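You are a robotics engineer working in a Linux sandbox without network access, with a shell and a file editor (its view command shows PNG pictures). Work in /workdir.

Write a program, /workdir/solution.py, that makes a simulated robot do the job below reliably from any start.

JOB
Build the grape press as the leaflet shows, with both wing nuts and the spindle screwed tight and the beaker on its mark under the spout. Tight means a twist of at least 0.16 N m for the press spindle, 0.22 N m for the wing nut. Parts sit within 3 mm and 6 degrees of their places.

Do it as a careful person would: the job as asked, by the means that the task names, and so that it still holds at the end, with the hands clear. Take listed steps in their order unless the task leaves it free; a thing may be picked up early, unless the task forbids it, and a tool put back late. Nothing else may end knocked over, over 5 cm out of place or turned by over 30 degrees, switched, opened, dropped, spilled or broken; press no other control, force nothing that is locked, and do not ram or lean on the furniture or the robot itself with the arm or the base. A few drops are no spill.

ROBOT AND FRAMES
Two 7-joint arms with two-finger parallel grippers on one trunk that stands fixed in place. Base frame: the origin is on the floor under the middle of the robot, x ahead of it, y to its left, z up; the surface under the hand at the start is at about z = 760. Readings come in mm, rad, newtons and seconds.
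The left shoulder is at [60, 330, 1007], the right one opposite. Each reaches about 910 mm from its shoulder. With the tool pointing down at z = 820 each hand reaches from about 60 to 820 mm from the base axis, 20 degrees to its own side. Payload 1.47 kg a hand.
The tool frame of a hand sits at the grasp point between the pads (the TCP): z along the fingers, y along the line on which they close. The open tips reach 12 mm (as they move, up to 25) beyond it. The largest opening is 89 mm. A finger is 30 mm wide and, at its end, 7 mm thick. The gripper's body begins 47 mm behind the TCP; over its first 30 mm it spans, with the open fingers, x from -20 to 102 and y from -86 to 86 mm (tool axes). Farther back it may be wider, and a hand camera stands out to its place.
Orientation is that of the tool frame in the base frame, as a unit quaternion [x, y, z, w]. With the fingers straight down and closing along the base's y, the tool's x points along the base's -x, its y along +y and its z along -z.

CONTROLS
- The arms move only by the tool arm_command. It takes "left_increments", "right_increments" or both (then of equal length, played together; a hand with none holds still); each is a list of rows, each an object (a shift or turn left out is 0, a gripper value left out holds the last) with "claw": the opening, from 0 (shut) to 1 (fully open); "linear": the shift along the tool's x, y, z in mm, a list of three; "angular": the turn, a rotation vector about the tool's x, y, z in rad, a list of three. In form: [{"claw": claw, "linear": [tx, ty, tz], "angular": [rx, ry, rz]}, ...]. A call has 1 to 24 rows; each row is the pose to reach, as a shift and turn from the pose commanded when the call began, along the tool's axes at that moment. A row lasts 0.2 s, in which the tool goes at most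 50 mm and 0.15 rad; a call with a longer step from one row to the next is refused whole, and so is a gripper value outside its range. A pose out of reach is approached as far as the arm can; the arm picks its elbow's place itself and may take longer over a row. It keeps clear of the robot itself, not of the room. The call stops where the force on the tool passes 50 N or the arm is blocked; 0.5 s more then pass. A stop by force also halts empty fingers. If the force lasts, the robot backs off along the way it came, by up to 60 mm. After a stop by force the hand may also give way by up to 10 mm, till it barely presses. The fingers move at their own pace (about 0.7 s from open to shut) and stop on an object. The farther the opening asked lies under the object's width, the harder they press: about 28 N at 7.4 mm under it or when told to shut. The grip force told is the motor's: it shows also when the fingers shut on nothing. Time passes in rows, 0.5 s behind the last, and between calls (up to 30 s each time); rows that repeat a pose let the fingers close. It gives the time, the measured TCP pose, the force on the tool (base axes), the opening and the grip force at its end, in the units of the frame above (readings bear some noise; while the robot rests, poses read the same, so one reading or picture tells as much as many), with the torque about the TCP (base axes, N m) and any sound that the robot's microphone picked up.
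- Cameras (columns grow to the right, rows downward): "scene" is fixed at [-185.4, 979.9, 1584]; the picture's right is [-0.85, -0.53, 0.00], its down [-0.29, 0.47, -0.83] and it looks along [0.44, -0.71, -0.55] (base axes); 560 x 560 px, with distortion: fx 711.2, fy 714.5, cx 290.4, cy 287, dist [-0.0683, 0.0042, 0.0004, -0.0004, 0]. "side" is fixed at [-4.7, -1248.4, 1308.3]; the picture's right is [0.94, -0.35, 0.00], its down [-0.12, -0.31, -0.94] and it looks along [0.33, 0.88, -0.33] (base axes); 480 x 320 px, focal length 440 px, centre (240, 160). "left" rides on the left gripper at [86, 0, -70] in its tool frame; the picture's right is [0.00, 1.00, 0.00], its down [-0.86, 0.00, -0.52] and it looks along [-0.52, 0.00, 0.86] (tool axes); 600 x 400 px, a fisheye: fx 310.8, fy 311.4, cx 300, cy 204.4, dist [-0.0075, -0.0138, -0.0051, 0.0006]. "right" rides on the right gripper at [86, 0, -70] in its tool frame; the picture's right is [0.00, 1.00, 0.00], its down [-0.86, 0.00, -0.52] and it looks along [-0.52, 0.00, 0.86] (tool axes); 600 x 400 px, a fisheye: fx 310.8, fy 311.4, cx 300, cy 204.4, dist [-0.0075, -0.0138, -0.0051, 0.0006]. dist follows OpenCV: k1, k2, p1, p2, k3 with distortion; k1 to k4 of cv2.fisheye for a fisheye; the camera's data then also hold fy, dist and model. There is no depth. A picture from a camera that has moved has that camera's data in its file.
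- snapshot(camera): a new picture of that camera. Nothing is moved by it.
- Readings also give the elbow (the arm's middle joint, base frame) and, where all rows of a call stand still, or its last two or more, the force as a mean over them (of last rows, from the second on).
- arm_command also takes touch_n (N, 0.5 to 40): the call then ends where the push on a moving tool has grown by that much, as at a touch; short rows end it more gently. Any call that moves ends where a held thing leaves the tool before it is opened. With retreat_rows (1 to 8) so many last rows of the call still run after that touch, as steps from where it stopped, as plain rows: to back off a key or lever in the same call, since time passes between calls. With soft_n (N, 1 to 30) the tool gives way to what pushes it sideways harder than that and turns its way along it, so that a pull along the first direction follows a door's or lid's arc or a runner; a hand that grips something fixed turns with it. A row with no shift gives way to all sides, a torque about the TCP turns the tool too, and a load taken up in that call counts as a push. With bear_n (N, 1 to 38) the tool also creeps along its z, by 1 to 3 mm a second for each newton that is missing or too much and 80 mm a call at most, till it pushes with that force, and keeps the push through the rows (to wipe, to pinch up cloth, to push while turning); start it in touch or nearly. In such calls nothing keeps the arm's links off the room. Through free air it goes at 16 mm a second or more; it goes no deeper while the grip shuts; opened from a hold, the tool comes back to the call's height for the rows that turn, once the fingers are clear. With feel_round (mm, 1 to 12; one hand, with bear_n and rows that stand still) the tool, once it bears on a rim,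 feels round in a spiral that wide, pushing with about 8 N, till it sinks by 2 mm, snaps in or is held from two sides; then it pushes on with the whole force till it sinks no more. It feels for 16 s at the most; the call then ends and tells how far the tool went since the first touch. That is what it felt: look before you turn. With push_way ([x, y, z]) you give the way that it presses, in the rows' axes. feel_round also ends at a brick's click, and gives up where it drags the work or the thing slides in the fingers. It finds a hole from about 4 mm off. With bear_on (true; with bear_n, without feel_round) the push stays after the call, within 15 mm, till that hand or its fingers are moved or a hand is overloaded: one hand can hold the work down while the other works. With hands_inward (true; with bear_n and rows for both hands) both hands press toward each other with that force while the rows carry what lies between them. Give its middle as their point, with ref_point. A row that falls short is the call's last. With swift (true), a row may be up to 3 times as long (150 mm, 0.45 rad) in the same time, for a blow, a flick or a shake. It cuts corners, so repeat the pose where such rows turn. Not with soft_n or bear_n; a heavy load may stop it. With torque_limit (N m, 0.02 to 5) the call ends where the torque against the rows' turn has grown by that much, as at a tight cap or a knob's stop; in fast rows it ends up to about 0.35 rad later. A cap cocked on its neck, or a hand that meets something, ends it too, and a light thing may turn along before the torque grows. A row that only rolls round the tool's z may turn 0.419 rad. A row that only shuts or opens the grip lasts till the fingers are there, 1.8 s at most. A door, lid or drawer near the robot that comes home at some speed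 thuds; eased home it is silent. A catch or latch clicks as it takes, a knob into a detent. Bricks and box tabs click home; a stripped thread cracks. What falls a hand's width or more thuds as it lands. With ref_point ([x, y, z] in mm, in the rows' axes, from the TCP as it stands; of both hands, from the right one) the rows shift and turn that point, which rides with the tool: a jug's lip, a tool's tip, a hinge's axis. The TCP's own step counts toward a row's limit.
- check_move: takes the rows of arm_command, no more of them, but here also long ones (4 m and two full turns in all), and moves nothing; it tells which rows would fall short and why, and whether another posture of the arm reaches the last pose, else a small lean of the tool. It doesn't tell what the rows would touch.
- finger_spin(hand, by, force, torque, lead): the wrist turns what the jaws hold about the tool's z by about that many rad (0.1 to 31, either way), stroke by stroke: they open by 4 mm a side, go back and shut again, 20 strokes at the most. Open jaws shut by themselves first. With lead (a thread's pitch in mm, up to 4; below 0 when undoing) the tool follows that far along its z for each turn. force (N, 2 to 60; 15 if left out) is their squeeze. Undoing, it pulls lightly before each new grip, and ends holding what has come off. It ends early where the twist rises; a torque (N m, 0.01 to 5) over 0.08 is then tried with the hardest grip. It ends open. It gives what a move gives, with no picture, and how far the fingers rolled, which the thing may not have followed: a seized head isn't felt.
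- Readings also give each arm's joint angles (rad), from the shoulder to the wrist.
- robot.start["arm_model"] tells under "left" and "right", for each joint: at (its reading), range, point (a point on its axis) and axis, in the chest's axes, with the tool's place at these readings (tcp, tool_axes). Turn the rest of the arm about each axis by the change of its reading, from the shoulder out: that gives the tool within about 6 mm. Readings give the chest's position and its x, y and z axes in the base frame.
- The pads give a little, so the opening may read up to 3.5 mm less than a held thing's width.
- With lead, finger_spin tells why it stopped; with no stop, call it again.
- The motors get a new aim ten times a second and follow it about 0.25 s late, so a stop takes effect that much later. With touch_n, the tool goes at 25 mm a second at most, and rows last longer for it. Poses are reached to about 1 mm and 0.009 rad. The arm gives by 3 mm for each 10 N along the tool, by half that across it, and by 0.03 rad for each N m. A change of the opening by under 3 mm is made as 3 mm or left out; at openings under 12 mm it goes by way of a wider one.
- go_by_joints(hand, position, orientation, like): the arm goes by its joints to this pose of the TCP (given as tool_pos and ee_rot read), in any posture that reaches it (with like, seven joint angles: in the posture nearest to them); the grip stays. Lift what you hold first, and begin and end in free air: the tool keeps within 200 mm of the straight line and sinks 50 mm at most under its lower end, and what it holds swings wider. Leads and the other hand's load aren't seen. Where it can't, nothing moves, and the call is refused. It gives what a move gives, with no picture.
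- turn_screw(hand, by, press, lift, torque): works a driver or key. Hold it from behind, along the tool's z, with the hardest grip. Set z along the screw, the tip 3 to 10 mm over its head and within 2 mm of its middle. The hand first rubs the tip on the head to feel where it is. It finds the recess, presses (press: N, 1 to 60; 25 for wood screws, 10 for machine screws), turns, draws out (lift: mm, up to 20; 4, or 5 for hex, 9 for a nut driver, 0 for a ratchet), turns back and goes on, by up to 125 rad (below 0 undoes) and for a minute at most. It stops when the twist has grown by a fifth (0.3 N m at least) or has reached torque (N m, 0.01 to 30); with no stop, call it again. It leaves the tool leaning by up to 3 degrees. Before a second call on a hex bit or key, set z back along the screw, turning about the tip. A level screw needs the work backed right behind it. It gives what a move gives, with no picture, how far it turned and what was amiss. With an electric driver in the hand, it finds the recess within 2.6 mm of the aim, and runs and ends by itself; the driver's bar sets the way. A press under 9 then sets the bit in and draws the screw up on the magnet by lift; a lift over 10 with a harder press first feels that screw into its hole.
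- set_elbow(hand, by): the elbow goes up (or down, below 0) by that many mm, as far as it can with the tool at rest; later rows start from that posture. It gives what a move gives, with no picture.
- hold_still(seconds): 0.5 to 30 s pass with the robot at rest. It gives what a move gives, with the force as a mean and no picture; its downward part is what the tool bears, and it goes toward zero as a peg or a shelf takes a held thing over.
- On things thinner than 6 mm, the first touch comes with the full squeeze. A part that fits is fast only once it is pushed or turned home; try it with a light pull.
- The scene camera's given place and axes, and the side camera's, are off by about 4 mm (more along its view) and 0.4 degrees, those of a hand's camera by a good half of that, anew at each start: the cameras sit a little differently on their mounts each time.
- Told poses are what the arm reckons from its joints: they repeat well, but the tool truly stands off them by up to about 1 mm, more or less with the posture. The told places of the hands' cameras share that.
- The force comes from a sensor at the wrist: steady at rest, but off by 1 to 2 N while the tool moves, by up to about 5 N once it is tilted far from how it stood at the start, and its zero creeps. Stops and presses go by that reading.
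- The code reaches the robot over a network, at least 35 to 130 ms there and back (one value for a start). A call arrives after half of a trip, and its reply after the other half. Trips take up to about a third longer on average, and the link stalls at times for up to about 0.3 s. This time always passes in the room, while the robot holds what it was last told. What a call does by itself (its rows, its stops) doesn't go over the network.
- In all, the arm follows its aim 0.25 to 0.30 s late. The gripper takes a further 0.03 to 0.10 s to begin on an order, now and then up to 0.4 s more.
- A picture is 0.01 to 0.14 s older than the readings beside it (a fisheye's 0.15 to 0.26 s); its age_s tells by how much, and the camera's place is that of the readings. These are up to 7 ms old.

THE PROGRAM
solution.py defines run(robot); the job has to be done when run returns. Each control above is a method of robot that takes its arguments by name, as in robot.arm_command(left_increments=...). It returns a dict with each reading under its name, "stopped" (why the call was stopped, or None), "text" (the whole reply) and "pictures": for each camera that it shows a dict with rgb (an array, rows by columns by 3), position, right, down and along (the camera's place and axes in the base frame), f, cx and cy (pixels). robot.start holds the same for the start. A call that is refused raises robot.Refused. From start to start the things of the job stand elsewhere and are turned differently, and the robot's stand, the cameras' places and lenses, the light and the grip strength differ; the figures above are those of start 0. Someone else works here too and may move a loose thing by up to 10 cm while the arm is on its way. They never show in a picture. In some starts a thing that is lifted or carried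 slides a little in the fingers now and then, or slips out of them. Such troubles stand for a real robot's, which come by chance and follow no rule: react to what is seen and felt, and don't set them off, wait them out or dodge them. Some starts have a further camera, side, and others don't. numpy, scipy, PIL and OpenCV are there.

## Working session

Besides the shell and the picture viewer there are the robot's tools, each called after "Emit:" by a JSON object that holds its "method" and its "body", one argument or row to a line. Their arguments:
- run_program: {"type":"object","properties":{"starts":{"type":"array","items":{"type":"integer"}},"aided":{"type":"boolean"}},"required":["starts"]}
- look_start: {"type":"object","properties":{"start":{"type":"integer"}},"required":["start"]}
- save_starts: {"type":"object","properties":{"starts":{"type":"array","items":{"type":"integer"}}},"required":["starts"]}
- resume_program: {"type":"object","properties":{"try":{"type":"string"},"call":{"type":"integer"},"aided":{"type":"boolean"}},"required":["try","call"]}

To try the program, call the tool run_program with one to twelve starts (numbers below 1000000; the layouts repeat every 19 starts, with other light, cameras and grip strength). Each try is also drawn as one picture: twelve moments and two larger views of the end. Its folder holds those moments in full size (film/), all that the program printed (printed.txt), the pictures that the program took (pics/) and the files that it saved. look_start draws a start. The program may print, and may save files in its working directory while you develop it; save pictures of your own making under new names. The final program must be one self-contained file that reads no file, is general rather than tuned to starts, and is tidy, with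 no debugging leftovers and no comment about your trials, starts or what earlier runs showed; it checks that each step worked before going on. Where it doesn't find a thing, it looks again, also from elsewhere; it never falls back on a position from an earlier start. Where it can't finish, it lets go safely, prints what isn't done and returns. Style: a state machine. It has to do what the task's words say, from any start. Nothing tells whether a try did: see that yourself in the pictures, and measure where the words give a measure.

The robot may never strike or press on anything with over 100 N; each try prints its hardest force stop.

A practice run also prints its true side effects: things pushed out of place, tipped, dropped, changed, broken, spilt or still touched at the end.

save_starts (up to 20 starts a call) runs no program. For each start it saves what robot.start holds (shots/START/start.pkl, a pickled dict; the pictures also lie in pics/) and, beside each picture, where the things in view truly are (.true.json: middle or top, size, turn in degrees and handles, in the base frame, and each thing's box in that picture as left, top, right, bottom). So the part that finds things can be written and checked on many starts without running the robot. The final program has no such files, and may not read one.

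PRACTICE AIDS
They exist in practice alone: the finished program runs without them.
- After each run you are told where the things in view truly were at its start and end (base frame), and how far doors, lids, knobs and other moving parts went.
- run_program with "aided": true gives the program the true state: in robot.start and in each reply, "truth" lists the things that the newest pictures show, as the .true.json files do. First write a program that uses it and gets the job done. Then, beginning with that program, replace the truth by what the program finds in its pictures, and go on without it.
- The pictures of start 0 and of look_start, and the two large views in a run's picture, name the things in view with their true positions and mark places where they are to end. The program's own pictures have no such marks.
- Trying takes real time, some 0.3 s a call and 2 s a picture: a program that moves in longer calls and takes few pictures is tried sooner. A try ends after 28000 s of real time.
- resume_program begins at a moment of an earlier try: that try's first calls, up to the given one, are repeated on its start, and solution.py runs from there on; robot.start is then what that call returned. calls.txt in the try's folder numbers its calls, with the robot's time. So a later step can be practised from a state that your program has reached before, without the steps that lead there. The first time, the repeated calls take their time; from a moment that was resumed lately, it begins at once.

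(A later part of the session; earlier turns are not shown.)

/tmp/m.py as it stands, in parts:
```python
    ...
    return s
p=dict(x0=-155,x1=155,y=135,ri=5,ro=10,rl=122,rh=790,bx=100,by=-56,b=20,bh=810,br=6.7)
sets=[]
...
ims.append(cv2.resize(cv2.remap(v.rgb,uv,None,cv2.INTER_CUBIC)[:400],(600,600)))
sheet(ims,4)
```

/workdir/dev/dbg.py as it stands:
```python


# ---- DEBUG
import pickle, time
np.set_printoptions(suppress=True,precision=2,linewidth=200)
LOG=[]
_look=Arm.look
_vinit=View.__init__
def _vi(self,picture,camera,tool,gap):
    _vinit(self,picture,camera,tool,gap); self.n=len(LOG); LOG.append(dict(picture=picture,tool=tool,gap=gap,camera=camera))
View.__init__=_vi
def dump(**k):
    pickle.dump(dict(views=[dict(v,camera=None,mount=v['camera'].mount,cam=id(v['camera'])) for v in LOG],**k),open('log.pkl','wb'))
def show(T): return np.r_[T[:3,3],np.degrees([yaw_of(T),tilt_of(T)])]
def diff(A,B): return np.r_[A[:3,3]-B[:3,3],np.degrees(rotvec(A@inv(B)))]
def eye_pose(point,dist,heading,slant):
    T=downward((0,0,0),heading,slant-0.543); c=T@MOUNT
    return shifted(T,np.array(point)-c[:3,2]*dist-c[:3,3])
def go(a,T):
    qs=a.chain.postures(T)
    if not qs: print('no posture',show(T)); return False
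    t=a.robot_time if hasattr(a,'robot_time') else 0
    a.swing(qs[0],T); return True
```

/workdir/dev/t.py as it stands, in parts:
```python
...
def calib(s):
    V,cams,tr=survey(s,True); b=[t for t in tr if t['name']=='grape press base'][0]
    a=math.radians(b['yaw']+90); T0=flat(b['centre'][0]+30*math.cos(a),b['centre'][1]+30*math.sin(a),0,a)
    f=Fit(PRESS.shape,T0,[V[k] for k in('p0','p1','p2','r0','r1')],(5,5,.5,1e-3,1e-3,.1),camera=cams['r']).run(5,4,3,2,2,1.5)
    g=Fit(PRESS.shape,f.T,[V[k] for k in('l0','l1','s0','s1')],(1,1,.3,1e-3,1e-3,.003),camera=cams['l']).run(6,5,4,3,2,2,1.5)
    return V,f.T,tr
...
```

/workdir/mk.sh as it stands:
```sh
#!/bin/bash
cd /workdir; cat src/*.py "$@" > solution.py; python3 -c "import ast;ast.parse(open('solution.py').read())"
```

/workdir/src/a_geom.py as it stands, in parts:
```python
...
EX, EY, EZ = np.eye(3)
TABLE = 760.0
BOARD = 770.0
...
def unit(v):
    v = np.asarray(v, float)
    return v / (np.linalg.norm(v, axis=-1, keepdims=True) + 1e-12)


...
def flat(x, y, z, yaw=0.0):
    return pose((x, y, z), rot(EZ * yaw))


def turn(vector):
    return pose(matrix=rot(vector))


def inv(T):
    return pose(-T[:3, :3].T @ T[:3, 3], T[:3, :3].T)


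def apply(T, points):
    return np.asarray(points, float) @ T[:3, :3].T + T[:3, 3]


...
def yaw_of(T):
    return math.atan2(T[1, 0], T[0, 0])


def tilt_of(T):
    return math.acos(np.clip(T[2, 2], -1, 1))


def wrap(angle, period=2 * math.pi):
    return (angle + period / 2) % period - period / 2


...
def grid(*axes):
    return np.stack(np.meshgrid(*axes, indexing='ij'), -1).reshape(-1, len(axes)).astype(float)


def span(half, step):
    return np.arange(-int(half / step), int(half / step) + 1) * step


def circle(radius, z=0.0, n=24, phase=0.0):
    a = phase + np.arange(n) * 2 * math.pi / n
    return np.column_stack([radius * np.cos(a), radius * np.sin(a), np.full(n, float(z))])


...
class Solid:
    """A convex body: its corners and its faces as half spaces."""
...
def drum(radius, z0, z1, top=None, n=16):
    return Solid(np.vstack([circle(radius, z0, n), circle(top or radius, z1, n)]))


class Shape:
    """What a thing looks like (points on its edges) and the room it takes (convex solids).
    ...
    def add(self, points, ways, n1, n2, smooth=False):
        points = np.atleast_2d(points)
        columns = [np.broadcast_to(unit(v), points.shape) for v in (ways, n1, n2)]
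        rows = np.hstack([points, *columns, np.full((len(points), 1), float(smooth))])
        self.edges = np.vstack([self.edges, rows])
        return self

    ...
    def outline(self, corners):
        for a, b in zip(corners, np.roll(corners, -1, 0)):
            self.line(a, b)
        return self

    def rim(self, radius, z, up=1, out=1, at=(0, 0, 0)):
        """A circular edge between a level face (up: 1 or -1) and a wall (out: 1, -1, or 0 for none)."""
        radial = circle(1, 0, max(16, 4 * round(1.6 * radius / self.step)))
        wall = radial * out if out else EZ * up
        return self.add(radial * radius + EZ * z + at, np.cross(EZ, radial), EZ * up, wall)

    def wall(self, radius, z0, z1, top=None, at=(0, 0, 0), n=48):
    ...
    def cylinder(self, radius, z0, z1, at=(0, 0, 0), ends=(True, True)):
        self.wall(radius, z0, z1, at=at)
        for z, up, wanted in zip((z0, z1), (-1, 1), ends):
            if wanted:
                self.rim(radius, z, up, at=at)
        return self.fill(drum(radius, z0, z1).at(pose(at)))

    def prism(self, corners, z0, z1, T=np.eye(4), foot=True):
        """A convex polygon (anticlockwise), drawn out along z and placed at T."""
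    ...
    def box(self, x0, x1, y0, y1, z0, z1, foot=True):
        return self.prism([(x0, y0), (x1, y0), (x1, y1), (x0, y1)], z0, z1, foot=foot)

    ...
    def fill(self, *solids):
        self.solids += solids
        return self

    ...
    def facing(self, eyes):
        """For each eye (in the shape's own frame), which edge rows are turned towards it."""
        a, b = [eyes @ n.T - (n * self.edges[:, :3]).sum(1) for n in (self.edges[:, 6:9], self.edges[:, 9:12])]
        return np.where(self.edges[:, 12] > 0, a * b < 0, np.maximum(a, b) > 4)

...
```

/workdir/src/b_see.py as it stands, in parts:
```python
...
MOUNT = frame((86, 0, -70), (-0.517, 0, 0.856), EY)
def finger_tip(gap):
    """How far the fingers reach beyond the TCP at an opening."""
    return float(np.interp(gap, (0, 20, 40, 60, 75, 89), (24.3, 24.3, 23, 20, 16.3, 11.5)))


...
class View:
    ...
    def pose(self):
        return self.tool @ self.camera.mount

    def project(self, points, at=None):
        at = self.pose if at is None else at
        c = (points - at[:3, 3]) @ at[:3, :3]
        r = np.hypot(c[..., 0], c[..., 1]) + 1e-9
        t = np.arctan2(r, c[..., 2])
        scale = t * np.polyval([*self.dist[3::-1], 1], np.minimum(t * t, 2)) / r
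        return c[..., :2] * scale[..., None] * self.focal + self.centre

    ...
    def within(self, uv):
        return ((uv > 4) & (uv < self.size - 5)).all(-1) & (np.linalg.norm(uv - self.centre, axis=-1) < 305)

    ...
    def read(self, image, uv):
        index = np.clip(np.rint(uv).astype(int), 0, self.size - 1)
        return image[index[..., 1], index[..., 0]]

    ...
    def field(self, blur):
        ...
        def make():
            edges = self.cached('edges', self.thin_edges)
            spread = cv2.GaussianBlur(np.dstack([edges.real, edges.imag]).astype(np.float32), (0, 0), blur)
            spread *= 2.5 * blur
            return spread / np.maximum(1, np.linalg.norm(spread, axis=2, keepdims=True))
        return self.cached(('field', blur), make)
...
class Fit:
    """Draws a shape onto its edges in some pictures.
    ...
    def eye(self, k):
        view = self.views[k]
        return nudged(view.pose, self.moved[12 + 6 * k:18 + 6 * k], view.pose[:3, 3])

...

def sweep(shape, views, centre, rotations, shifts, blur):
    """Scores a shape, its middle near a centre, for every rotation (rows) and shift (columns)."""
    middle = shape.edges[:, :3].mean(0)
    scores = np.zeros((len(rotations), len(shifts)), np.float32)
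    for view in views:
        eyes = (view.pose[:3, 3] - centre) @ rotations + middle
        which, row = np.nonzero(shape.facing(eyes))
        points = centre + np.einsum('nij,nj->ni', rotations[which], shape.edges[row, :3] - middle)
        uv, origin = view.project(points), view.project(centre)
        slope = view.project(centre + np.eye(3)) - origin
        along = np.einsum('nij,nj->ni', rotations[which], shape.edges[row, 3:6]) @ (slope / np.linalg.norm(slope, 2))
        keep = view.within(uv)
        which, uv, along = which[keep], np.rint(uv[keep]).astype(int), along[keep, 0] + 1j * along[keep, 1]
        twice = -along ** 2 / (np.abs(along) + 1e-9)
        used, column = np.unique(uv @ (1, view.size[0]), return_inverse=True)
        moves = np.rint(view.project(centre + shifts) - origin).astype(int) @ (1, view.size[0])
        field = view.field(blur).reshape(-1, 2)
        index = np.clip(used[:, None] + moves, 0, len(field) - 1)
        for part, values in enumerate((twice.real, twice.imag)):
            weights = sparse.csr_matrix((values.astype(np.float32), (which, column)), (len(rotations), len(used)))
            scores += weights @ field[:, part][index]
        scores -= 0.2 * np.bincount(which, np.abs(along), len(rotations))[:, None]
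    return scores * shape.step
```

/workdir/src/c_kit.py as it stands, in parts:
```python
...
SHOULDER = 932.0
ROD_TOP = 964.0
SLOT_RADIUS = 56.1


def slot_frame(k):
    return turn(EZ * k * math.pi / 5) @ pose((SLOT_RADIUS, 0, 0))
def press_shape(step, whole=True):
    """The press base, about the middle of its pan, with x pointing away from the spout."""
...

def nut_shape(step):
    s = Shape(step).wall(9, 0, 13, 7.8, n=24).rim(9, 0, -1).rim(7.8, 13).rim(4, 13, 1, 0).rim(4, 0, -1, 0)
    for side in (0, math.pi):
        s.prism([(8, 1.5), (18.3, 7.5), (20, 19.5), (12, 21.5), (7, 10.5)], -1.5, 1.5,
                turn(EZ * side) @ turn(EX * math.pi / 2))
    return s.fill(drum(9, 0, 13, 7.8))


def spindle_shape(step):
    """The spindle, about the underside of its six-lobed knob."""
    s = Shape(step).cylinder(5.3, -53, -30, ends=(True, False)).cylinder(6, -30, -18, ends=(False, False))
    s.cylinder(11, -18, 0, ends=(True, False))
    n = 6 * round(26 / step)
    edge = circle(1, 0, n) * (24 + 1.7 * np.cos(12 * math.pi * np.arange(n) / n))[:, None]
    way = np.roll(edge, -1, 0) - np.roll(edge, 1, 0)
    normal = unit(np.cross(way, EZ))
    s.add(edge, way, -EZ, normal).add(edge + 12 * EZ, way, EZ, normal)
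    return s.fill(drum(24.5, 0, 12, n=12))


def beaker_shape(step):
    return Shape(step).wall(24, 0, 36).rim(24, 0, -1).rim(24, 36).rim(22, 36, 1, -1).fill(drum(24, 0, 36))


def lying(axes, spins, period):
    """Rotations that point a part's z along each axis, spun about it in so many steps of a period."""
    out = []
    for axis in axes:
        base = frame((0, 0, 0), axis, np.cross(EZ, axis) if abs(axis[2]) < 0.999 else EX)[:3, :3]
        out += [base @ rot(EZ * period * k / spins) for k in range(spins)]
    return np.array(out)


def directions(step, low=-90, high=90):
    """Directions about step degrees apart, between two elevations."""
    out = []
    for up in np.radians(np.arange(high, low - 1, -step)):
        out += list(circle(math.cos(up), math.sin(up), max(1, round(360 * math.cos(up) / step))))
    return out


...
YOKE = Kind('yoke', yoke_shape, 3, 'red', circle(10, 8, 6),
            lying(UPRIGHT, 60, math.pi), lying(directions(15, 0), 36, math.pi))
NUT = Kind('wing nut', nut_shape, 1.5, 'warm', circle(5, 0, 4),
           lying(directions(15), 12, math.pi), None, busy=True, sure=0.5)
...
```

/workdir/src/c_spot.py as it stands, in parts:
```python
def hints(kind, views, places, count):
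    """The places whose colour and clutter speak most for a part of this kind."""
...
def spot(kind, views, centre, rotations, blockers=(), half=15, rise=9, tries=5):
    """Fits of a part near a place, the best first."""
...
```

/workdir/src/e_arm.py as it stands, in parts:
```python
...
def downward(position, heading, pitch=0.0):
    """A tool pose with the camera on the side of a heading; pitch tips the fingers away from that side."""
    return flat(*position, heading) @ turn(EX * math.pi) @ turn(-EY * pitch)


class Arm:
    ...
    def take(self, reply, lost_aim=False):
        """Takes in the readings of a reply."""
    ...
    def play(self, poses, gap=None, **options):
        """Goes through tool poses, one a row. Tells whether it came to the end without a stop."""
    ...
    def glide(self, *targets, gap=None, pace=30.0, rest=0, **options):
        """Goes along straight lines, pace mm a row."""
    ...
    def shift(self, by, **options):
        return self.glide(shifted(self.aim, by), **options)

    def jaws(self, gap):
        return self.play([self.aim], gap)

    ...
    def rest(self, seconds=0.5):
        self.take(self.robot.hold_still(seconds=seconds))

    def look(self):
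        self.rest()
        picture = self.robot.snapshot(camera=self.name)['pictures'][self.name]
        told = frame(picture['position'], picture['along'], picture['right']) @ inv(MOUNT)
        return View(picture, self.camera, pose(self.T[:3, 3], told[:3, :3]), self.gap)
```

View /workdir/pics/a.png

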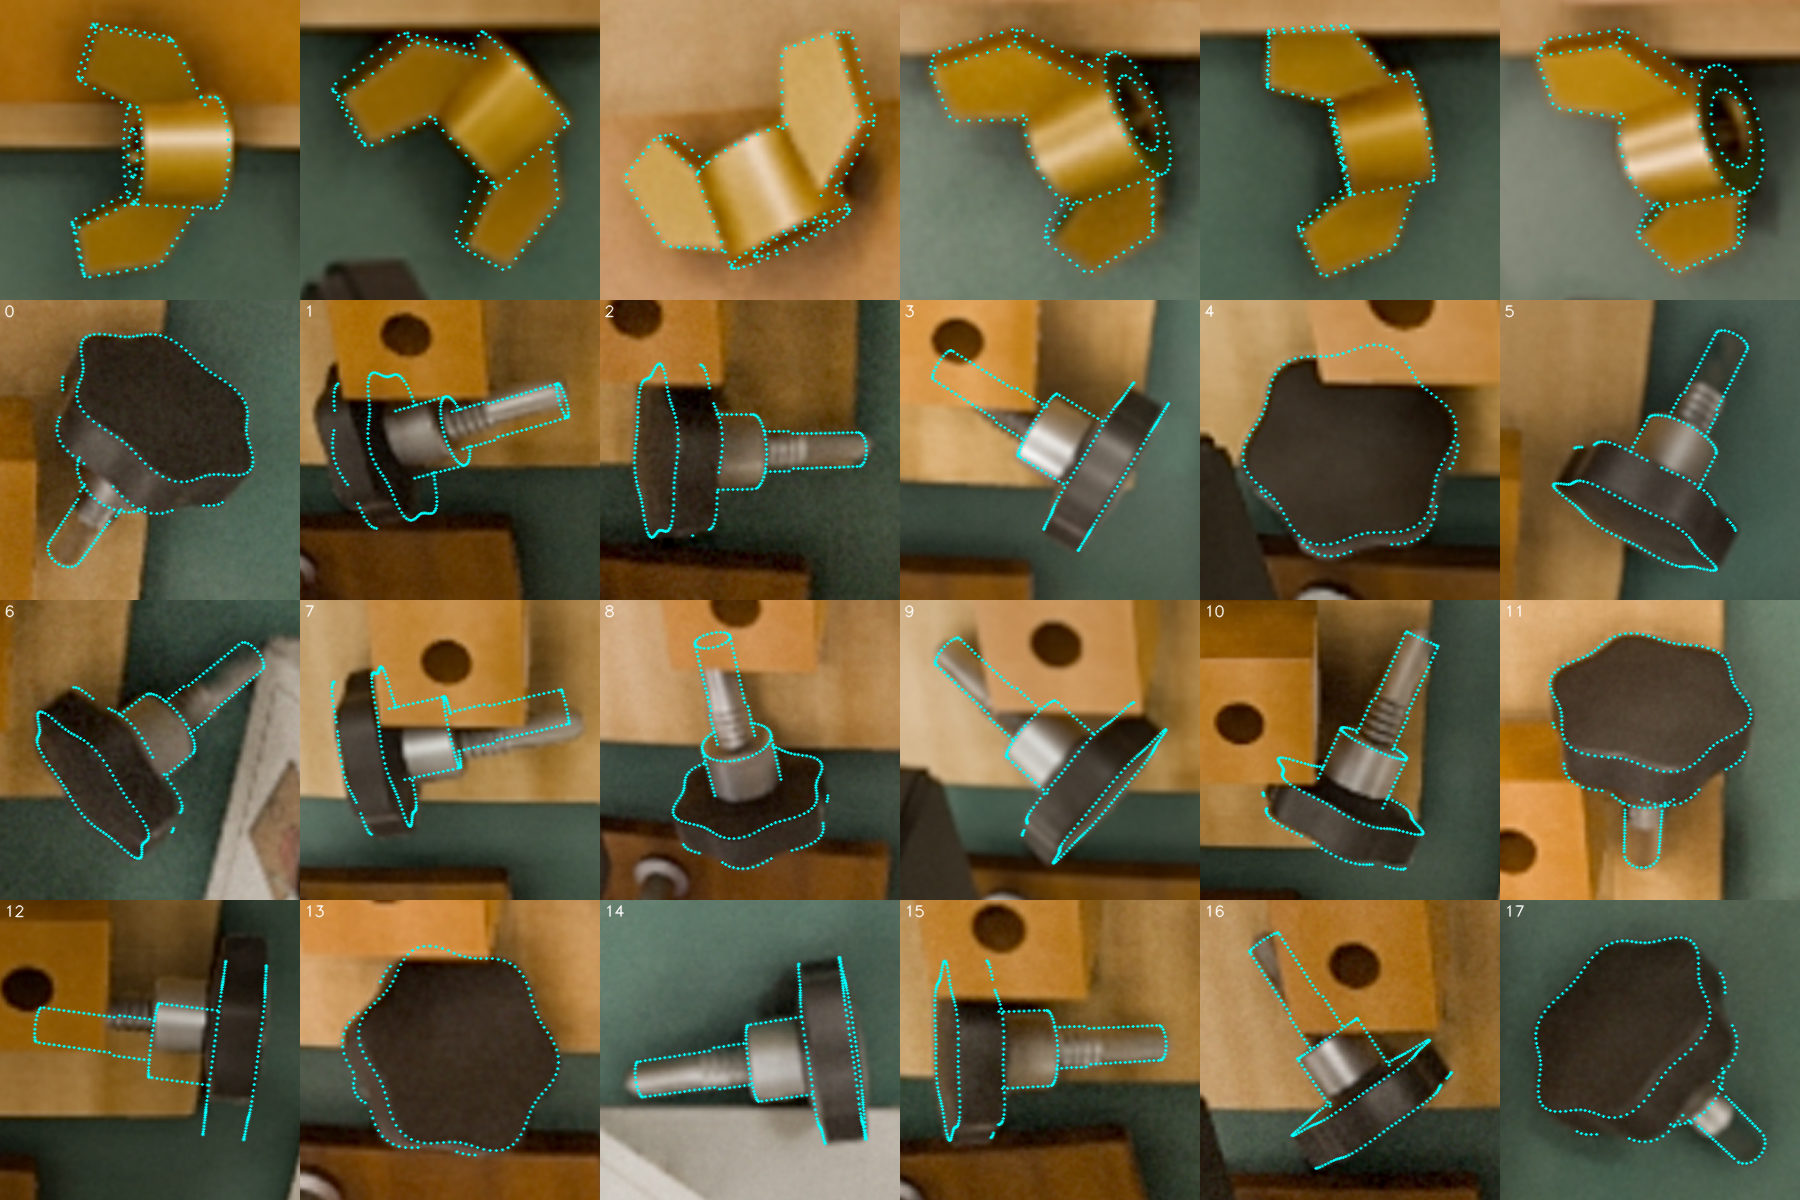

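```bash
cd /workdir; export OPENBLAS_NUM_THREADS=1; sed -i 's/x0=-155,x1=155,y=135,ri=5,ro=10,rl=122/x0=-155.1,x1=155.1,y=135.1,ri=5,ro=10,rl=122.1/' /tmp/m.py; sed -i "s/^sheet(ims,4)/sheet([cv2.resize(i,(500,500)) for i in ims],4)/" /tmp/m.py; python3 /tmp/m.py
```

```text
{} med 0.61
{'x0': -154.21, 'x1': 155.69, 'y': 134.84, 'ri': 4.96, 'ro': 10.89, 'rl': 124.81, 'rh': 784.99, 'bx': 100.52, 'by': -55.1, 'b': 19.94, 'bh': 810.32, 'br': 6.39} med 0.32
```

View /workdir/pics/a.png

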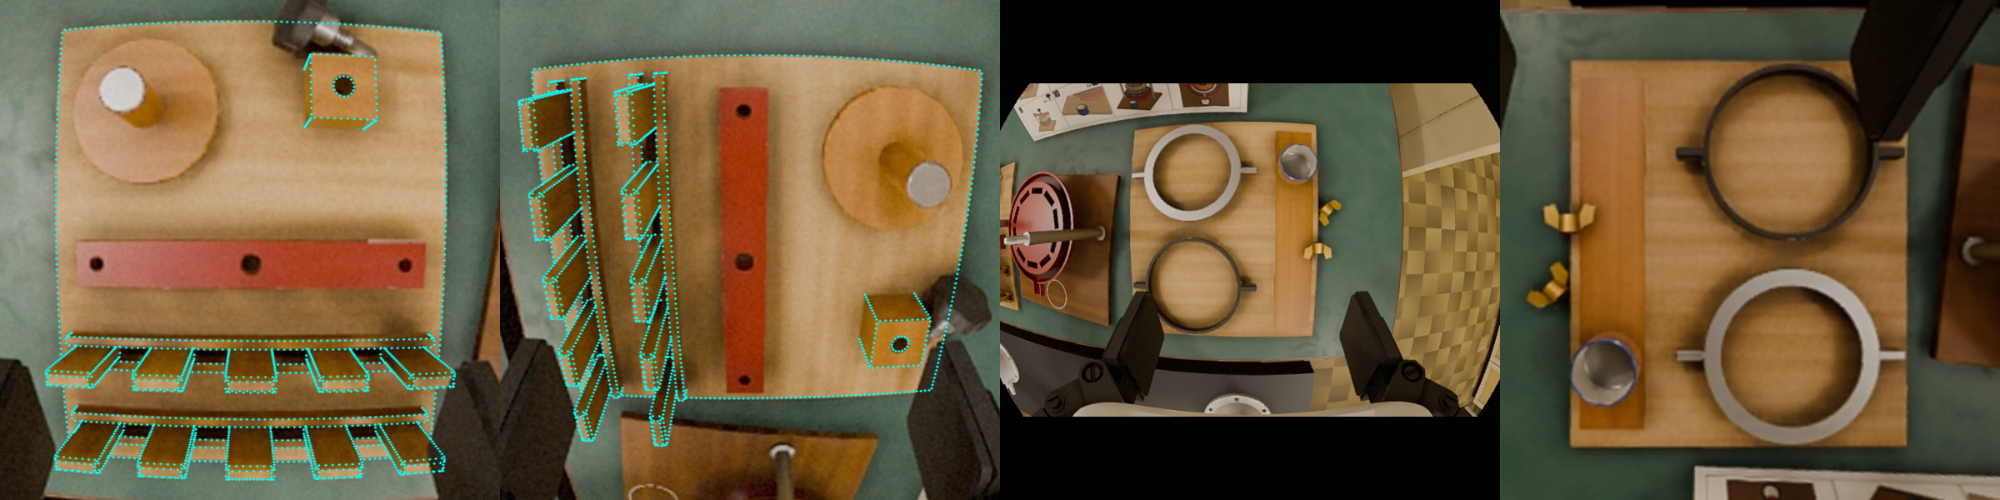

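```bash
cd /workdir; python3 - <<'E'
s=open('src/c_kit.py').read()
a=s.index("def nut_shape"); b=s.index("def beaker_shape")
s=s[:a]+'''def nut_shape(step):
    s = Shape(step).wall(8.8, 0, 13.2, 8, n=24).rim(8.8, 0, -1).rim(8, 13.2).rim(3.8, 13.2, 1, 0).rim(5.5, 0, -1, 0)
    for side in (0, math.pi):
        s.prism([(7.6, 2.1), (18, 8.1), (20, 20.1), (11.9, 22.2), (6.2, 10.9)], -2, 2,
                turn(EZ * side) @ turn(EX * math.pi / 2))
    return s.fill(drum(8.8, 0, 13.2, 8))


def spindle_shape(step):
    """The spindle, about the underside of its six-lobed knob."""
    s = Shape(step).wall(2, -56, -52, 4.4).cylinder(4.4, -52, -31, ends=(False, False))
    s.cylinder(5.2, -31, -18, ends=(False, False)).cylinder(10.7, -18, 0, ends=(True, False))
    n = 6 * round(26 / step)
    edge = circle(1, 0, n) * (23.8 + 1.7 * np.cos(12 * math.pi * np.arange(n) / n))[:, None]
    way = np.roll(edge, -1, 0) - np.roll(edge, 1, 0)
    normal = unit(np.cross(way, EZ))
    s.add(edge, way, -EZ, normal).add(edge + 12 * EZ, way, EZ, normal)
    lobes = np.linalg.norm(edge, axis=1) > 24
    for z in np.arange(step / 2, 12, step):
        s.add((edge + z * EZ)[lobes], EZ, *[(normal + np.roll(normal, k, 0))[lobes] for k in (1, -1)], smooth=True)
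    return s.fill(Solid(np.vstack([circle(25.5, z, 6) for z in (0, 12)])))


def tray_shape(step):
    return Shape(step).box(-155, 155, -135, 135, TABLE, BOARD, foot=False)


def rack_shape(step):
    """The tray with the rails for the staves and the block for the spindle."""
    s = tray_shape(step).box(80, 120, -75, -35, BOARD, BLOCK[2], foot=False).rim(6.4, 0, 1, 0, BLOCK)
    for x in RAILS:
        s.box(x - 11, x - 5, -125, 125, BOARD, 785, foot=False).box(x + 5, x + 11, -125, 125, BOARD, 785, foot=False)
    return s


def mat_shape(step):
    """The tray with the mat for the small parts."""
    return tray_shape(step).box(-140, 140, -126, -76, BOARD, 772, foot=False)


def leaflet_shape(step):
    face = np.array([(0, -210, TABLE), (0, 210, TABLE), (151, 210, 1022), (151, -210, 1022)])
    return Shape(step).outline(face).fill(Solid([*face, (280, -210, TABLE), (280, 210, TABLE)]))


'''+s[b:]
s=s.replace("SLOT_RADIUS = 56.1\n","SLOT_RADIUS = 56.1\nRAILS = (-125.4, -70.4)\nBLOCK = np.array([100.0, -55.0, 810.0])\n")
open('src/c_kit.py','w').write(s)
s=open('src/b_see.py').read()
a=s.index("def sweep")
s=s[:a]+'''def sweep(shape, views, centre, rotations, shifts, blur):
    """Scores a shape, its middle near a centre, for every rotation (rows) and shift (columns)."""
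    middle = shape.edges[:, :3].mean(0)
    scores = np.zeros((len(rotations), len(shifts)), np.float32)
    for view in views:
        which, row = np.nonzero(shape.facing((view.pose[:3, 3] - centre) @ rotations + middle))
        points = centre + np.einsum('nij,nj->ni', rotations[which], shape.edges[row, :3] - middle)
        uv = view.project(points)
        keep = view.within(uv)
        if not keep.any():
            continue
        which, row, points, uv = which[keep], row[keep], points[keep], uv[keep]
        _, first, column = np.unique(np.rint(uv) @ (1, view.size[0]), return_index=True, return_inverse=True)
        slope = view.project(points[first, None] + np.eye(3)) - uv[first, None]
        ways = np.einsum('nij,nj->ni', rotations[which], shape.edges[row, 3:6])
        along = np.einsum('ni,ni->n', ways, (slope @ (1, 1j) / np.linalg.norm(slope, axis=(1, 2))[:, None])[column])
        twice = -along ** 2 / (np.abs(along) + 1e-9)
        u, v = [np.clip(np.rint(uv[first, i, None] + slope[..., i] @ shifts.T), 0, view.size[i] - 1) for i in (0, 1)]
        index = (u + v * view.size[0]).astype(np.int32)
        for field, values in zip(view.field(blur), (twice.real, twice.imag)):
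            weights = sparse.csr_matrix((values.astype(np.float32), (which, column)), (len(rotations), len(first)))
            scores += weights @ field[index]
        scores -= 0.2 * np.bincount(which, np.abs(along), len(rotations))[:, None]
    return scores
'''
s=s.replace("            return spread / np.maximum(1, np.linalg.norm(spread, axis=2, keepdims=True))","            return (spread / np.maximum(1, np.linalg.norm(spread, axis=2, keepdims=True))).reshape(-1, 2).T.copy()")
open('src/b_see.py','w').write(s)
E
cat > dev/x3.py <<'E'
def run(robot):
    try: body(robot)
    finally: dump()
def calibrate(a,T0,heads):
    vs=[]
    for h,sl in heads:
        go(a,eye_pose(apply(T0,(0,0,820)),290,h,sl)); vs.append(a.look())
    f=Fit(press_shape(4),T0,vs,(5,5,0.7,1e-3,1e-3,.1),camera=a.camera).run(5,4,3,2,2,1.5)
    print('press',show(f.T),f.match,diff(a.camera.mount,MOUNT)); return f.T
def say(a,tag):
    print(tag,show(a.T),'F',a.force,'M',a.moment,'gap',a.gap,[l for l in a.text.split('\n') if not l.startswith(('left_','right_','chest','time'))and 'allow a turn' not in l])
def body(robot):
    L,R=Arm(robot,'left'),Arm(robot,'right')
    tr={t['name']:t for t in robot.start['truth']}; b=tr['grape press base']
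    a=math.radians(b['yaw']+90); T0=flat(b['centre'][0]+30*math.cos(a),b['centre'][1]+30*math.sin(a),0,a)
    go(L,downward((300,520,1120),0))
    P=calibrate(R,T0,[(2.6,0.55),(1.0,0.3),(-0.4,0.15),(-1.6,0.5)])
    Y=flat(*tr['press yoke']['centre'][:2],770,math.radians(tr['press yoke']['yaw']+90))
    go(R,downward((430,0,1060),math.pi/2)); R.glide(downward((*Y[:2,3]+[0,-60],920),math.pi/2),gap=50); v=R.look()
    f=Fit(YOKE.shape,Y,[v],(3,3,.3,.003,.003,.1)).run(6,4,3,2,2); Y=f.T; print('yoke',show(Y),f.match)
    G=downward((0,0,3+24),math.pi/2)
    R.glide(Y@pose((0,0,60))@G,Y@G,pace=15); R.jaws(0); say(R,'grip'); R.shift([0,0,110]); v=R.look()
    f=Fit(YOKE.shape,R.T@inv(G),[v],(1,2,2,.02,.02,.02)).run(4,3,2,2); H=inv(R.T)@f.T; print('inhand',diff(H,inv(G)),f.match)
    goal=P@pose((0,0,SHOULDER))
    R.glide(downward((430,50,1040),math.pi/2),goal@pose((0,0,70))@inv(H),goal@pose((0,0,36))@inv(H)); v=R.look()
    f=Fit(YOKE.shape,R.T@H,[v],(1,1,1,.02,.02,.02)).run(4,3,2,2); H2=inv(R.T)@f.T; print('inhand',diff(H2,H),f.match); H=H2
    for dx,dy in [(0,0),(1,0),(-1,0),(2,0),(-2,0),(0,1),(0,-1),(0,2),(0,-2),(0,0)]:
        R.glide(goal@pose((dx,dy,35))@inv(H),rest=1); f0=R.force; a=inv(goal)@R.T@H
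        R.shift([0,0,-40],pace=4,touch_n=8); b=inv(goal)@R.T@H
        print((dx,dy),'from',show(a),'to',show(b),'F',R.force-f0)
        if (dx,dy)!=(0,0) or not R.stopped or b[2,3]>3 or 'once' not in locals(): R.shift([0,0,35-b[2,3]],pace=8); once=1
    R.jaws(50); R.shift([0,0,80]); R.look()
    c=np.array([P[0,3]-80,P[1,3]-400,780]); vs=[]
    for h in (-1.57,0):
        go(R,eye_pose(c,230,h,0.35)); vs.append(R.look())
    fs=[spot(NUT,vs,h,NUT.usual,half=9,tries=2)[0] for h in hints(NUT,vs,grid(c[0]+span(120,5),c[1]+span(70,5),[778]),6)]
    print([(show(f.T),f.match) for f in fs])
    N=max([f for f in fs if tilt_of(f.T)<0.2],key=lambda f:f.evidence).T; N=flat(*N[:3,3],yaw_of(N))
    if abs(wrap(yaw_of(N)+math.pi/2))>math.pi/2: N=N@turn(EZ*math.pi)
    G=downward((0,0,6+23),math.pi/2)
    go(R,N@pose((0,0,150))@G); R.glide(N@pose((0,0,40))@G,gap=54); v=R.look()
    f=Fit(NUT.shape,N,vs+[v],(2,2,1,.003,.003,.1)).run(3,2,2); N=f.T
    R.glide(N@G,pace=15); R.jaws(0); say(R,'nut'); R.shift([0,0,250]); v=R.look()
    f=Fit(NUT.shape,R.T@inv(G),[v],(1,1,1,.05,.05,.05)).run(5,3,2,2); H=inv(R.T)@f.T; print('inhand',diff(H,inv(G)),f.match)
    H=inv(G)
    goal=flat(*apply(P,(0,-100,ROD_TOP)),0)
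    go(R,goal@pose((0,0,50))@G); R.glide(goal@pose((0,0,4))@G); R.look()
    for dx,dy in [(0,0),(1.5,0),(-1.5,0),(0,1.5),(0,-1.5),(0,0)]:
        R.glide(goal@pose((dx,dy,3))@inv(H),rest=1); f0=R.force; a=inv(goal)@R.T@H
        R.shift([0,0,-15],pace=2,touch_n=5); b=inv(goal)@R.T@H
        print((dx,dy),'from',show(a),'to',show(b),'F',R.force-f0); say(R,'')
        R.shift([0,0,3-b[2,3]],pace=4)
    R.shift([0,0,-15],pace=2,touch_n=5); R.look(); print('J7',R.q[6])
    for k in range(4):
        R.play([R.aim@turn(EZ*0.2*(i+1)) for i in range(4)],bear_n=4,torque_limit=0.3); say(R,'turn'); print(show(inv(goal)@R.T@H),R.q[6])
    R.look()
E
./mk.sh dev/dbg.py dev/x3.py
```

```text
(no output)
```

Emit:
{"method": "run_program", "body": {
  "starts": [15],
  "aided": true
}}

```text
start 15: the program ran to its end; ended at 142 s after 105 calls; force stops 0; side effects: gp nut1 is still touched; picture: runs/011_start15/film.png
truly, at the start (base frame, mm): grape press base middle [523.0, -123.0, 862.0], turned -82.0 degrees; oak stave middle [378.0, 274.0, 808.0], turned -90.0 degrees; oak stave middle [378.0, 222.0, 808.0], turned -90.0 degrees; oak stave middle [378.0, 170.0, 808.0], turned -90.0 degrees; oak stave middle [378.0, 118.0, 808.0], turned -90.0 degrees; oak stave middle [378.0, 66.0, 808.0], turned -90.0 degrees; oak stave middle [433.0, 274.0, 808.0], turned -90.0 degrees; oak stave middle [433.0, 222.0, 808.0], turned -90.0 degrees; oak stave middle [433.0, 170.0, 808.0], turned -90.0 degrees; oak stave middle [433.0, 118.0, 808.0], turned -90.0 degrees; oak stave middle [433.0, 66.0, 808.0], turned -90.0 degrees; pressing plunger middle [597.0, 271.0, 808.0], turned -94.0 degrees; press yoke middle [493.0, 170.0, 779.0], turned -90.0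 degrees; lower hoop middle [425.0, -372.0, 778.0], turned -90.0 degrees; top ring middle [581.0, -372.0, 779.0], turned -90.0 degrees; juice beaker middle [539.0, -563.0, 783.0], turned 99.0 degrees
truly, at the end (base frame, mm): grape press base middle [523.0, -123.0, 862.0], turned -82.0 degrees; oak stave middle [378.0, 274.0, 808.0], turned -90.0 degrees; oak stave middle [378.0, 222.0, 808.0], turned -90.0 degrees; oak stave middle [378.0, 170.0, 808.0], turned -90.0 degrees; oak stave middle [378.0, 118.0, 808.0], turned -90.0 degrees; oak stave middle [378.0, 66.0, 808.0], turned -90.0 degrees; oak stave middle [433.0, 274.0, 808.0], turned -90.0 degrees; oak stave middle [433.0, 222.0, 808.0], turned -90.0 degrees; oak stave middle [433.0, 170.0, 808.0], turned -90.0 degrees; oak stave middle [433.0, 118.0, 808.0], turned -90.0 degrees; oak stave middle [433.0, 66.0, 808.0], turned -90.0 degrees; pressing plunger middle [597.0, 271.0, 808.0], turned -94.0 degrees; press yoke middle [553.0, -120.0, 941.0], turned -82.0 degrees; lower hoop middle [425.0, -372.0, 778.0], turned -90.0 degrees; top ring middle [581.0, -372.0, 779.0], turned -90.0 degrees; juice beaker middle [539.0, -563.0, 783.0], turned 99.0 degrees
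ce on the tool changed by as much as was asked; the commanded pose now lies on the row's line, as far along as the tool got"]
(1.5, 0) from [ 1.66 -0.36  3.14 -0.16  0.11] to [ 0.96 -0.36 -2.46 -0.16  0.11] F [-0.4  0.1  0. ]
 [ 567.1  -217.6   990.     89.84  179.89] F [-0.7  0.  -0.3] M [ 0.02 -0.05  0.  ] gap 39.5 ["stopped in row 6 (right hand): the force on the tool changed by as much as was asked; the commanded pose now lies on the row's line, as far along as the tool got"]
(-1.5, 0) from [-1.44  0.24  3.44 -0.16  0.11] to [-0.2  -0.7  -6.56 -0.16  0.16] F [ 2.6 -0.9  0.7]
 [ 565.9  -217.9   985.9    89.84  179.84] F [ 2.2 -0.9  0.4] M [ 0.   -0.11  0.  ] gap 39.5 ["stopped in row 7 (right hand): the force on the tool changed by as much as was asked; the commanded pose now lies on the row's line, as far along as the tool got"]
(0, 1.5) from [-0.14  2.14  3.24 -0.08  0.11] to [-0.24  1.74  0.14 -0.16  0.11] F [0.1 0.  0.8]
 [ 565.9  -215.5   992.6    89.84  179.89] F [-0.5  0.1  0.3] M [-0.02 -0.05  0.  ] gap 39.5 ["stopped in row 5 (right hand): the force on the tool changed by as much as was asked; the commanded pose now lies on the row's line, as far along as the tool got"]
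(0, -1.5) from [ 0.36 -1.56  2.64 -0.16  0.11] to [-0.58 -1.   -6.46 -0.08  0.23] F [0.2 0.3 0.7]
 [ 565.6  -218.2   986.     89.92  179.77] F [-0.2  0.4  0.4] M [-0.02  0.04  0.02] gap 39.5 ["stopped in row 6 (right hand): the force on the tool changed by as much as was asked; the commanded pose now lies on the row's line, as far along as the tool got"]
(0, 0) from [-0.24  0.14  2.54 -0.16  0.11] to [-0.62 -0.66 -6.46 -0.16  0.26] F [ 0.  -0.1  0.3]
 [ 565.6  -217.9   986.     89.84  179.74] F [-0.5 -0.2 -0.1] M [-0.01  0.02 -0.01] gap 39.5 ["stopped in row 7 (right hand): the force on the tool changed by as much as was asked; the commanded pose now lies on the row's line, as far along as the tool got"]
J7 -1.344
turn [ 565.6  -217.7   985.9    44.31  179.77] F [-4.3 -2.1  3.6] M [ 0.   -0.04  0.03] gap 39.5 []
[ -0.6   -0.46  -6.56 -45.69   0.23] -0.555
turn [ 565.5  -217.4   985.7    -1.6   179.77] F [-4.7 -2.3  4.9] M [-0.02  0.    0.03] gap 39.5 []
[ -0.71  -0.11  -6.76 -91.6    0.23] 0.241
turn [ 565.7  -217.3   985.4   -47.39  179.89] F [-1.7 -0.7  2.8] M [-0.01 -0.01  0.03] gap 39.5 []
[  -0.45    0.01   -7.06 -137.39    0.11] 1.035
turn [ 566.   -217.2   985.3   -93.16  180.  ] F [-1.4 -1.2  2.9] M [0.   0.03 0.04] gap 39.5 []
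[ -0.09   0.08  -7.16 176.84   0.  ] 1.831
```

```bash
cd /workdir; head -22 runs/011_start15/printed.txt | cut -c1-210; tail -5 runs/011_start15/calls.txt | cut -c1-150
```

```text
press [ 552.51 -117.56   -0.48    7.99    0.05] 0.8275397754811707 [ 1.92 -0.62 -5.21  0.11  0.07 -0.02]
yoke [492.37 170.07 769.75  -0.11   0.12] 0.8895903568212837
grip [493.   171.   802.3   90.16 179.19] F [0.2 0.  8.6] M [-0.01  0.45  0.08] gap 30.0 []
inhand [-2.22 -0.02  6.33  0.03 -0.76 -0.14] 0.8792042171983859
inhand [-0.02 -0.14  0.08  0.02  0.22  0.16] 0.7482274116321536
(0, 0) from [ 0.13  0.33 34.64  0.1   0.15] to [ 0.47 -0.14 -0.45  0.1   0.04] F [-1.3 -0.1  6.5]
(1, 0) from [ 1.08  0.6  35.04  0.18  0.15] to [ 0.91  0.2  -0.36  0.01  0.15] F [-2.1 -0.8  7. ]
(-1, 0) from [-1.25 -0.18 34.94  0.18  0.15] to [-0.54 -0.11 -0.56  0.1   0.19] F [-0.6 -0.2  2.2]
(2, 0) from [ 1.79  0.6  34.94  0.1   0.15] to [ 1.63  0.82 31.14  0.26  0.19] F [-0.6 -0.2  1. ]
(-2, 0) from [-1.89 -0.4  35.24  0.1   0.15] to [-1.36  0.54 30.94  0.01  0.15] F [1.2 0.4 0.7]
(0, 1) from [ 0.56  1.18 35.14  0.18  0.15] to [-0.19  0.25 -0.65  0.01  0.04] F [ 0.6 -1.2  1. ]
(0, -1) from [ 0.49 -0.73 34.84  0.1   0.15] to [ 0.19 -0.61 -0.66  0.18  0.15] F [-0.9 -0.3  6.9]
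(0, 2) from [ 0.07  2.05 34.54  0.02  0.19] to [ 1.11  2.32 31.44  0.1   0.25] F [-0.2 -0.2  1. ]
(0, -2) from [-0.25 -2.34 34.35  0.1   0.25] to [ 0.86 -1.5  -0.46  0.1   0.39] F [-1.9 -0.9  7.1]
(0, 0) from [-0.12 -0.04 34.94  0.1   0.15] to [ 0.4   0.17 -0.76  0.01  0.15] F [-1.2 -0.7  6.5]
[(array([ 472.78, -510.26,  771.44,   89.88,    0.91]), np.float64(0.8371306153473576)), (array([ 580.  , -463.61,  782.51, -139.03,   81.67]), np.float64(0.2572738832237888)), (array([ 421.44, -571.44,  769.87
nut [ 472.4  -510.3   800.4    -0.11  179.89] F [-0.4  0.   0.1] M [ 0.   -0.06  0.  ] gap 39.5 []
inhand [-0.09 -0.23 -0.35  0.4  -1.34  0.17] 0.7364782341092447
(0, 0) from [ 0.06 -0.16  3.04 -0.16  0.11] to [ 0.36 -0.56 -6.96 -0.16  0.11] F [-0.2 -0.1  0.5]
 [ 566.5  -217.8   985.5    89.84  179.89] F [-0.5  0.   0.1] M [-0.02 -0.06  0.  ] gap 39.5 ["stopped in row 7 (right hand): the force on the tool changed by as much as was asked; the commanded pose now lies o
(1.5, 0) from [ 1.66 -0.36  3.14 -0.16  0.11] to [ 0.96 -0.36 -2.46 -0.16  0.11] F [-0.4  0.1  0. ]
 [ 567.1  -217.6   990.     89.84  179.89] F [-0.7  0.  -0.3] M [ 0.02 -0.05  0.  ] gap 39.5 ["stopped in row 6 (right hand): the force on the tool changed by as much as was asked; the commanded pose now lies o
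101 138.2 s arm_command
102 139.6 s arm_command
103 141.0 s arm_command
104 142.0 s hold_still
105 142.1 s snapshot
```

```bash
cd /workdir; cat > dev/x4.py <<'E'
def run(robot):
    try: body(robot)
    finally: dump()
def say(a,tag):
    print(tag,a.text.split('\n')[0],show(a.T)[2:4],'F',a.force,'M',a.moment,'gap',a.gap,[l[:200] for l in a.text.split('\n') if not l.startswith(('left_','right_','chest','time'))and 'allow a turn' not in l])
def body(robot):
    R=Arm(robot,'right')
    R.take(robot.finger_spin(hand='right',by=12,force=20,lead=1.25),True); say(R,'spin'); print(R.q[6])
    R.look()
    R.jaws(0); say(R,'shut')
    for k in range(14):
        R.jaws(50); R.play([R.aim@turn(-EZ*math.pi*(i+1)/8) for i in range(8)]) if R.q[6]>-0.5 else 0; R.jaws(0)
        ok=R.play([R.aim@pose((0,0,0.625*(i+1)/24))@turn(EZ*math.pi*(i+1)/24) for i in range(24)],torque_limit=0.1); say(R,'stroke')
        if not ok: break
    for k in range(8):
        R.play([R.aim@turn(EZ*0.02*(i+1)) for i in range(3)],torque_limit=0.2); R.rest(); say(R,'step')
        if abs(R.moment[2])>0.5: break
    R.jaws(50); R.shift([0,0,60]); R.look()
    R.glide(downward((480,-380,1050),0),downward((480,-400,900),0),downward((480,-400,830),0))
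    for g in (0.1,10,20,30,40,50,60,75,89):
        R.jaws(g); R.glide(downward((500,-440,770+finger_tip(g)+4),0)); R.shift([0,0,-12],pace=1.5,touch_n=4); print(g,R.gap,round(R.T[2,3]-770,1),finger_tip(R.gap),R.force[2]); R.shift([0,0,15])
E
./mk.sh dev/dbg.py dev/x4.py
```

```text
(no output)
```

Emit:
{"method": "resume_program", "body": {
  "try": "011_start15",
  "call": 104,
  "aided": true
}}

```text
start 15: the program ran to its end; ended at 348 s after 93 calls; force stops 0; side effects: none; picture: runs/012_start15/film.png
truly, at the start (base frame, mm): grape press base middle [523.0, -123.0, 862.0], turned -82.0 degrees; oak stave middle [378.0, 274.0, 808.0], turned -90.0 degrees; oak stave middle [378.0, 222.0, 808.0], turned -90.0 degrees; oak stave middle [378.0, 170.0, 808.0], turned -90.0 degrees; oak stave middle [378.0, 118.0, 808.0], turned -90.0 degrees; oak stave middle [378.0, 66.0, 808.0], turned -90.0 degrees; oak stave middle [433.0, 274.0, 808.0], turned -90.0 degrees; oak stave middle [433.0, 222.0, 808.0], turned -90.0 degrees; oak stave middle [433.0, 170.0, 808.0], turned -90.0 degrees; oak stave middle [433.0, 118.0, 808.0], turned -90.0 degrees; oak stave middle [433.0, 66.0, 808.0], turned -90.0 degrees; pressing plunger middle [597.0, 271.0, 808.0], turned -94.0 degrees; press yoke middle [493.0, 170.0, 779.0], turned -90.0 degrees; lower hoop middle [425.0, -372.0, 778.0], turned -90.0 degrees; top ring middle [581.0, -372.0, 779.0], turned -90.0 degrees; juice beaker middle [539.0, -563.0, 783.0], turned 99.0 degrees
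truly, at the end (base frame, mm): grape press base middle [523.0, -123.0, 862.0], turned -82.0 degrees; oak stave middle [378.0, 274.0, 808.0], turned -90.0 degrees; oak stave middle [378.0, 222.0, 808.0], turned -90.0 degrees; oak stave middle [378.0, 170.0, 808.0], turned -90.0 degrees; oak stave middle [378.0, 118.0, 808.0], turned -90.0 degrees; oak stave middle [378.0, 66.0, 808.0], turned -90.0 degrees; oak stave middle [433.0, 274.0, 808.0], turned -90.0 degrees; oak stave middle [433.0, 222.0, 808.0], turned -90.0 degrees; oak stave middle [433.0, 170.0, 808.0], turned -90.0 degrees; oak stave middle [433.0, 118.0, 808.0], turned -90.0 degrees; oak stave middle [433.0, 66.0, 808.0], turned -90.0 degrees; pressing plunger middle [597.0, 271.0, 808.0], turned -94.0 degrees; press yoke middle [553.0, -120.0, 941.0], turned -82.0 degrees; lower hoop middle [419.0, -370.0, 778.0], turned -90.0 degrees; top ring middle [581.0, -372.0, 779.0], turned -90.0 degrees; juice beaker middle [539.0, -564.0, 783.0], turned 99.0 degrees
spin time: 191.8 [983.   -60.67] F [-0.2 -0.3 -0.2] M [ 0.04 -0.03  0.  ] gap 58.0 ['fingers rolled: 12.008', 'strokes: 5']
1.274
shut time: 194.2 [983.2  -60.67] F [-0.4 -0.3  0.2] M [ 0.03 -0.05  0.  ] gap 39.5 []
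stroke time: 206.3 [982.7  -60.26] F [-0.9  2.6 -0.2] M [ 0.07 -0.06  0.04] gap 39.5 []
stroke time: 217.9 [981.9  -60.41] F [-2.   2.4  0.1] M [ 0.03 -0.1   0.04] gap 39.5 []
stroke time: 228.8 [981.3  -60.16] F [-1.6  2.3 -0.1] M [ 0.06 -0.04  0.04] gap 39.5 []
stroke time: 241.3 [980.8 -60.1] F [-1.9  2.2 -0.1] M [ 0.11 -0.05  0.02] gap 39.5 []
stroke time: 253.6 [980.1  -60.41] F [-4.   1.6 -0.3] M [ 0.17 -0.29  0.04] gap 39.5 []
stroke time: 264.9 [979.7  -60.16] F [-4.8  2.2  0.9] M [ 0.05 -0.07  0.03] gap 39.5 []
stroke time: 276.8 [979.3  -60.41] F [-2.6  1.7  0.8] M [ 0.03 -0.06  0.03] gap 39.5 []
stroke time: 283.3 [979.1   85.06] F [-0.6  0.2 -0.3] M [ 0.02 -0.06 -0.08] gap 39.5 ['stopped in row 6 (right hand): the torque grew by the amount asked; the commanded pose is now the measured one']
step time: 285.9 [979.1   81.81] F [-0.3 -0.2 -0.2] M [ 0.03 -0.04  0.06] gap 39.5 []
step time: 288.2 [979.1   78.39] F [-0.4 -0.3 -0.2] M [ 0.05 -0.04  0.07] gap 39.5 []
step time: 290.9 [979.    75.05] F [-0.5 -0.3 -0.2] M [ 0.04 -0.06  0.09] gap 39.5 []
step time: 293.5 [979.    71.61] F [-0.1 -0.2 -0.4] M [ 0.01 -0.02  0.13] gap 39.5 []
step time: 295.8 [979.    70.05] F [-1.1 -0.2 -0.1] M [-0.04 -0.3  -0.06] gap 39.5 []
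step time: 297.8 [979.    69.64] F [0.2 0.  0. ] M [ 0.   -0.11 -0.08] gap 39.5 []
step time: 299.8 [979.    69.38] F [-1.6 -0.3  0.5] M [-0.03 -0.24 -0.06] gap 39.5 []
step time: 301.9 [979.    69.07] F [ 0.1 -0.2 -0.1] M [0.06 0.12 0.02] gap 39.5 []
0.1 0.0 23.4 24.3 0.1
10 10.0 24.5 24.3 0.1
20 20.0 24.4 24.3 0.1
30 30.0 24.1 23.65 0.1
40 40.0 23.3 23.0 0.1
50 50.0 22.1 21.5 0.3
60 60.0 20.2 20.0 0.0
75 75.2 17.6 16.23142857142857 1.3
89 88.8 13.3 11.56857142857143 0.6
```

```bash
cd /workdir; grep -n . runs/012_start15/calls.txt | sed -n '105,145p' | cut -c1-60 | tr '\n' ';'; python3 - <<'E'
s=open('/workdir/src/b_see.py').read()
s=s.replace("return float(np.interp(gap, (0, 20, 40, 60, 75, 89), (24.3, 24.3, 23, 20, 16.3, 11.5)))","return math.sqrt(60 ** 2 - (gap / 2 - 8.5) ** 2) - 35.7")
open('/workdir/src/b_see.py','w').write(s)
E
ls src dev
```

```text
105:105 191.8 s finger_spin;106:106 192.9 s hold_still;107:107 192.9 s snapshot;108:108 194.2 s arm_command;109:109 195.2 s arm_command;110:110 197.4 s arm_command;111:111 198.9 s arm_command;112:112 206.3 s arm_command;113:113 207.3 s arm_command;114:114 209.6 s arm_command;115:115 210.6 s arm_command;116:116 217.9 s arm_command;117:117 218.9 s arm_command;118:118 221.2 s arm_command;119:119 222.2 s arm_command;120:120 228.8 s arm_command;121:121 229.8 s arm_command;122:122 232.0 s arm_command;123:123 233.5 s arm_command;124:124 241.3 s arm_command;125:125 242.3 s arm_command;126:126 244.6 s arm_command;127:127 246.2 s arm_command;128:128 253.6 s arm_command;129:129 254.6 s arm_command;130:130 256.8 s arm_command;131:131 258.3 s arm_command;132:132 264.9 s arm_command;133:133 266.4 s arm_command;134:134 268.6 s arm_command;135:135 269.8 s arm_command;136:136 276.8 s arm_command;137:137 277.8 s arm_command;138:138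 280.0 s arm_command;139:139 281.5 s arm_command;140:140 283.3 s arm_command;141:141 284.9 s arm_command;142:142 285.9 s hold_still;143:143 287.2 s arm_command;144:144 288.2 s hold_still;145:145 289.8 s arm_command;dev:
cam.py
dbg.py
e1.py
e2.py
e3.py
e4.py
lib0.py
lib1.py
m1.py
m2.py
m3.py
m4.py
m5.py
meas.py
mont.py
t.py
x1.py
x2.py
x3.py
x4.py

src:
a_geom.py
b_see.py
c_kit.py
c_spot.py
d_reach.py
e_arm.py
```

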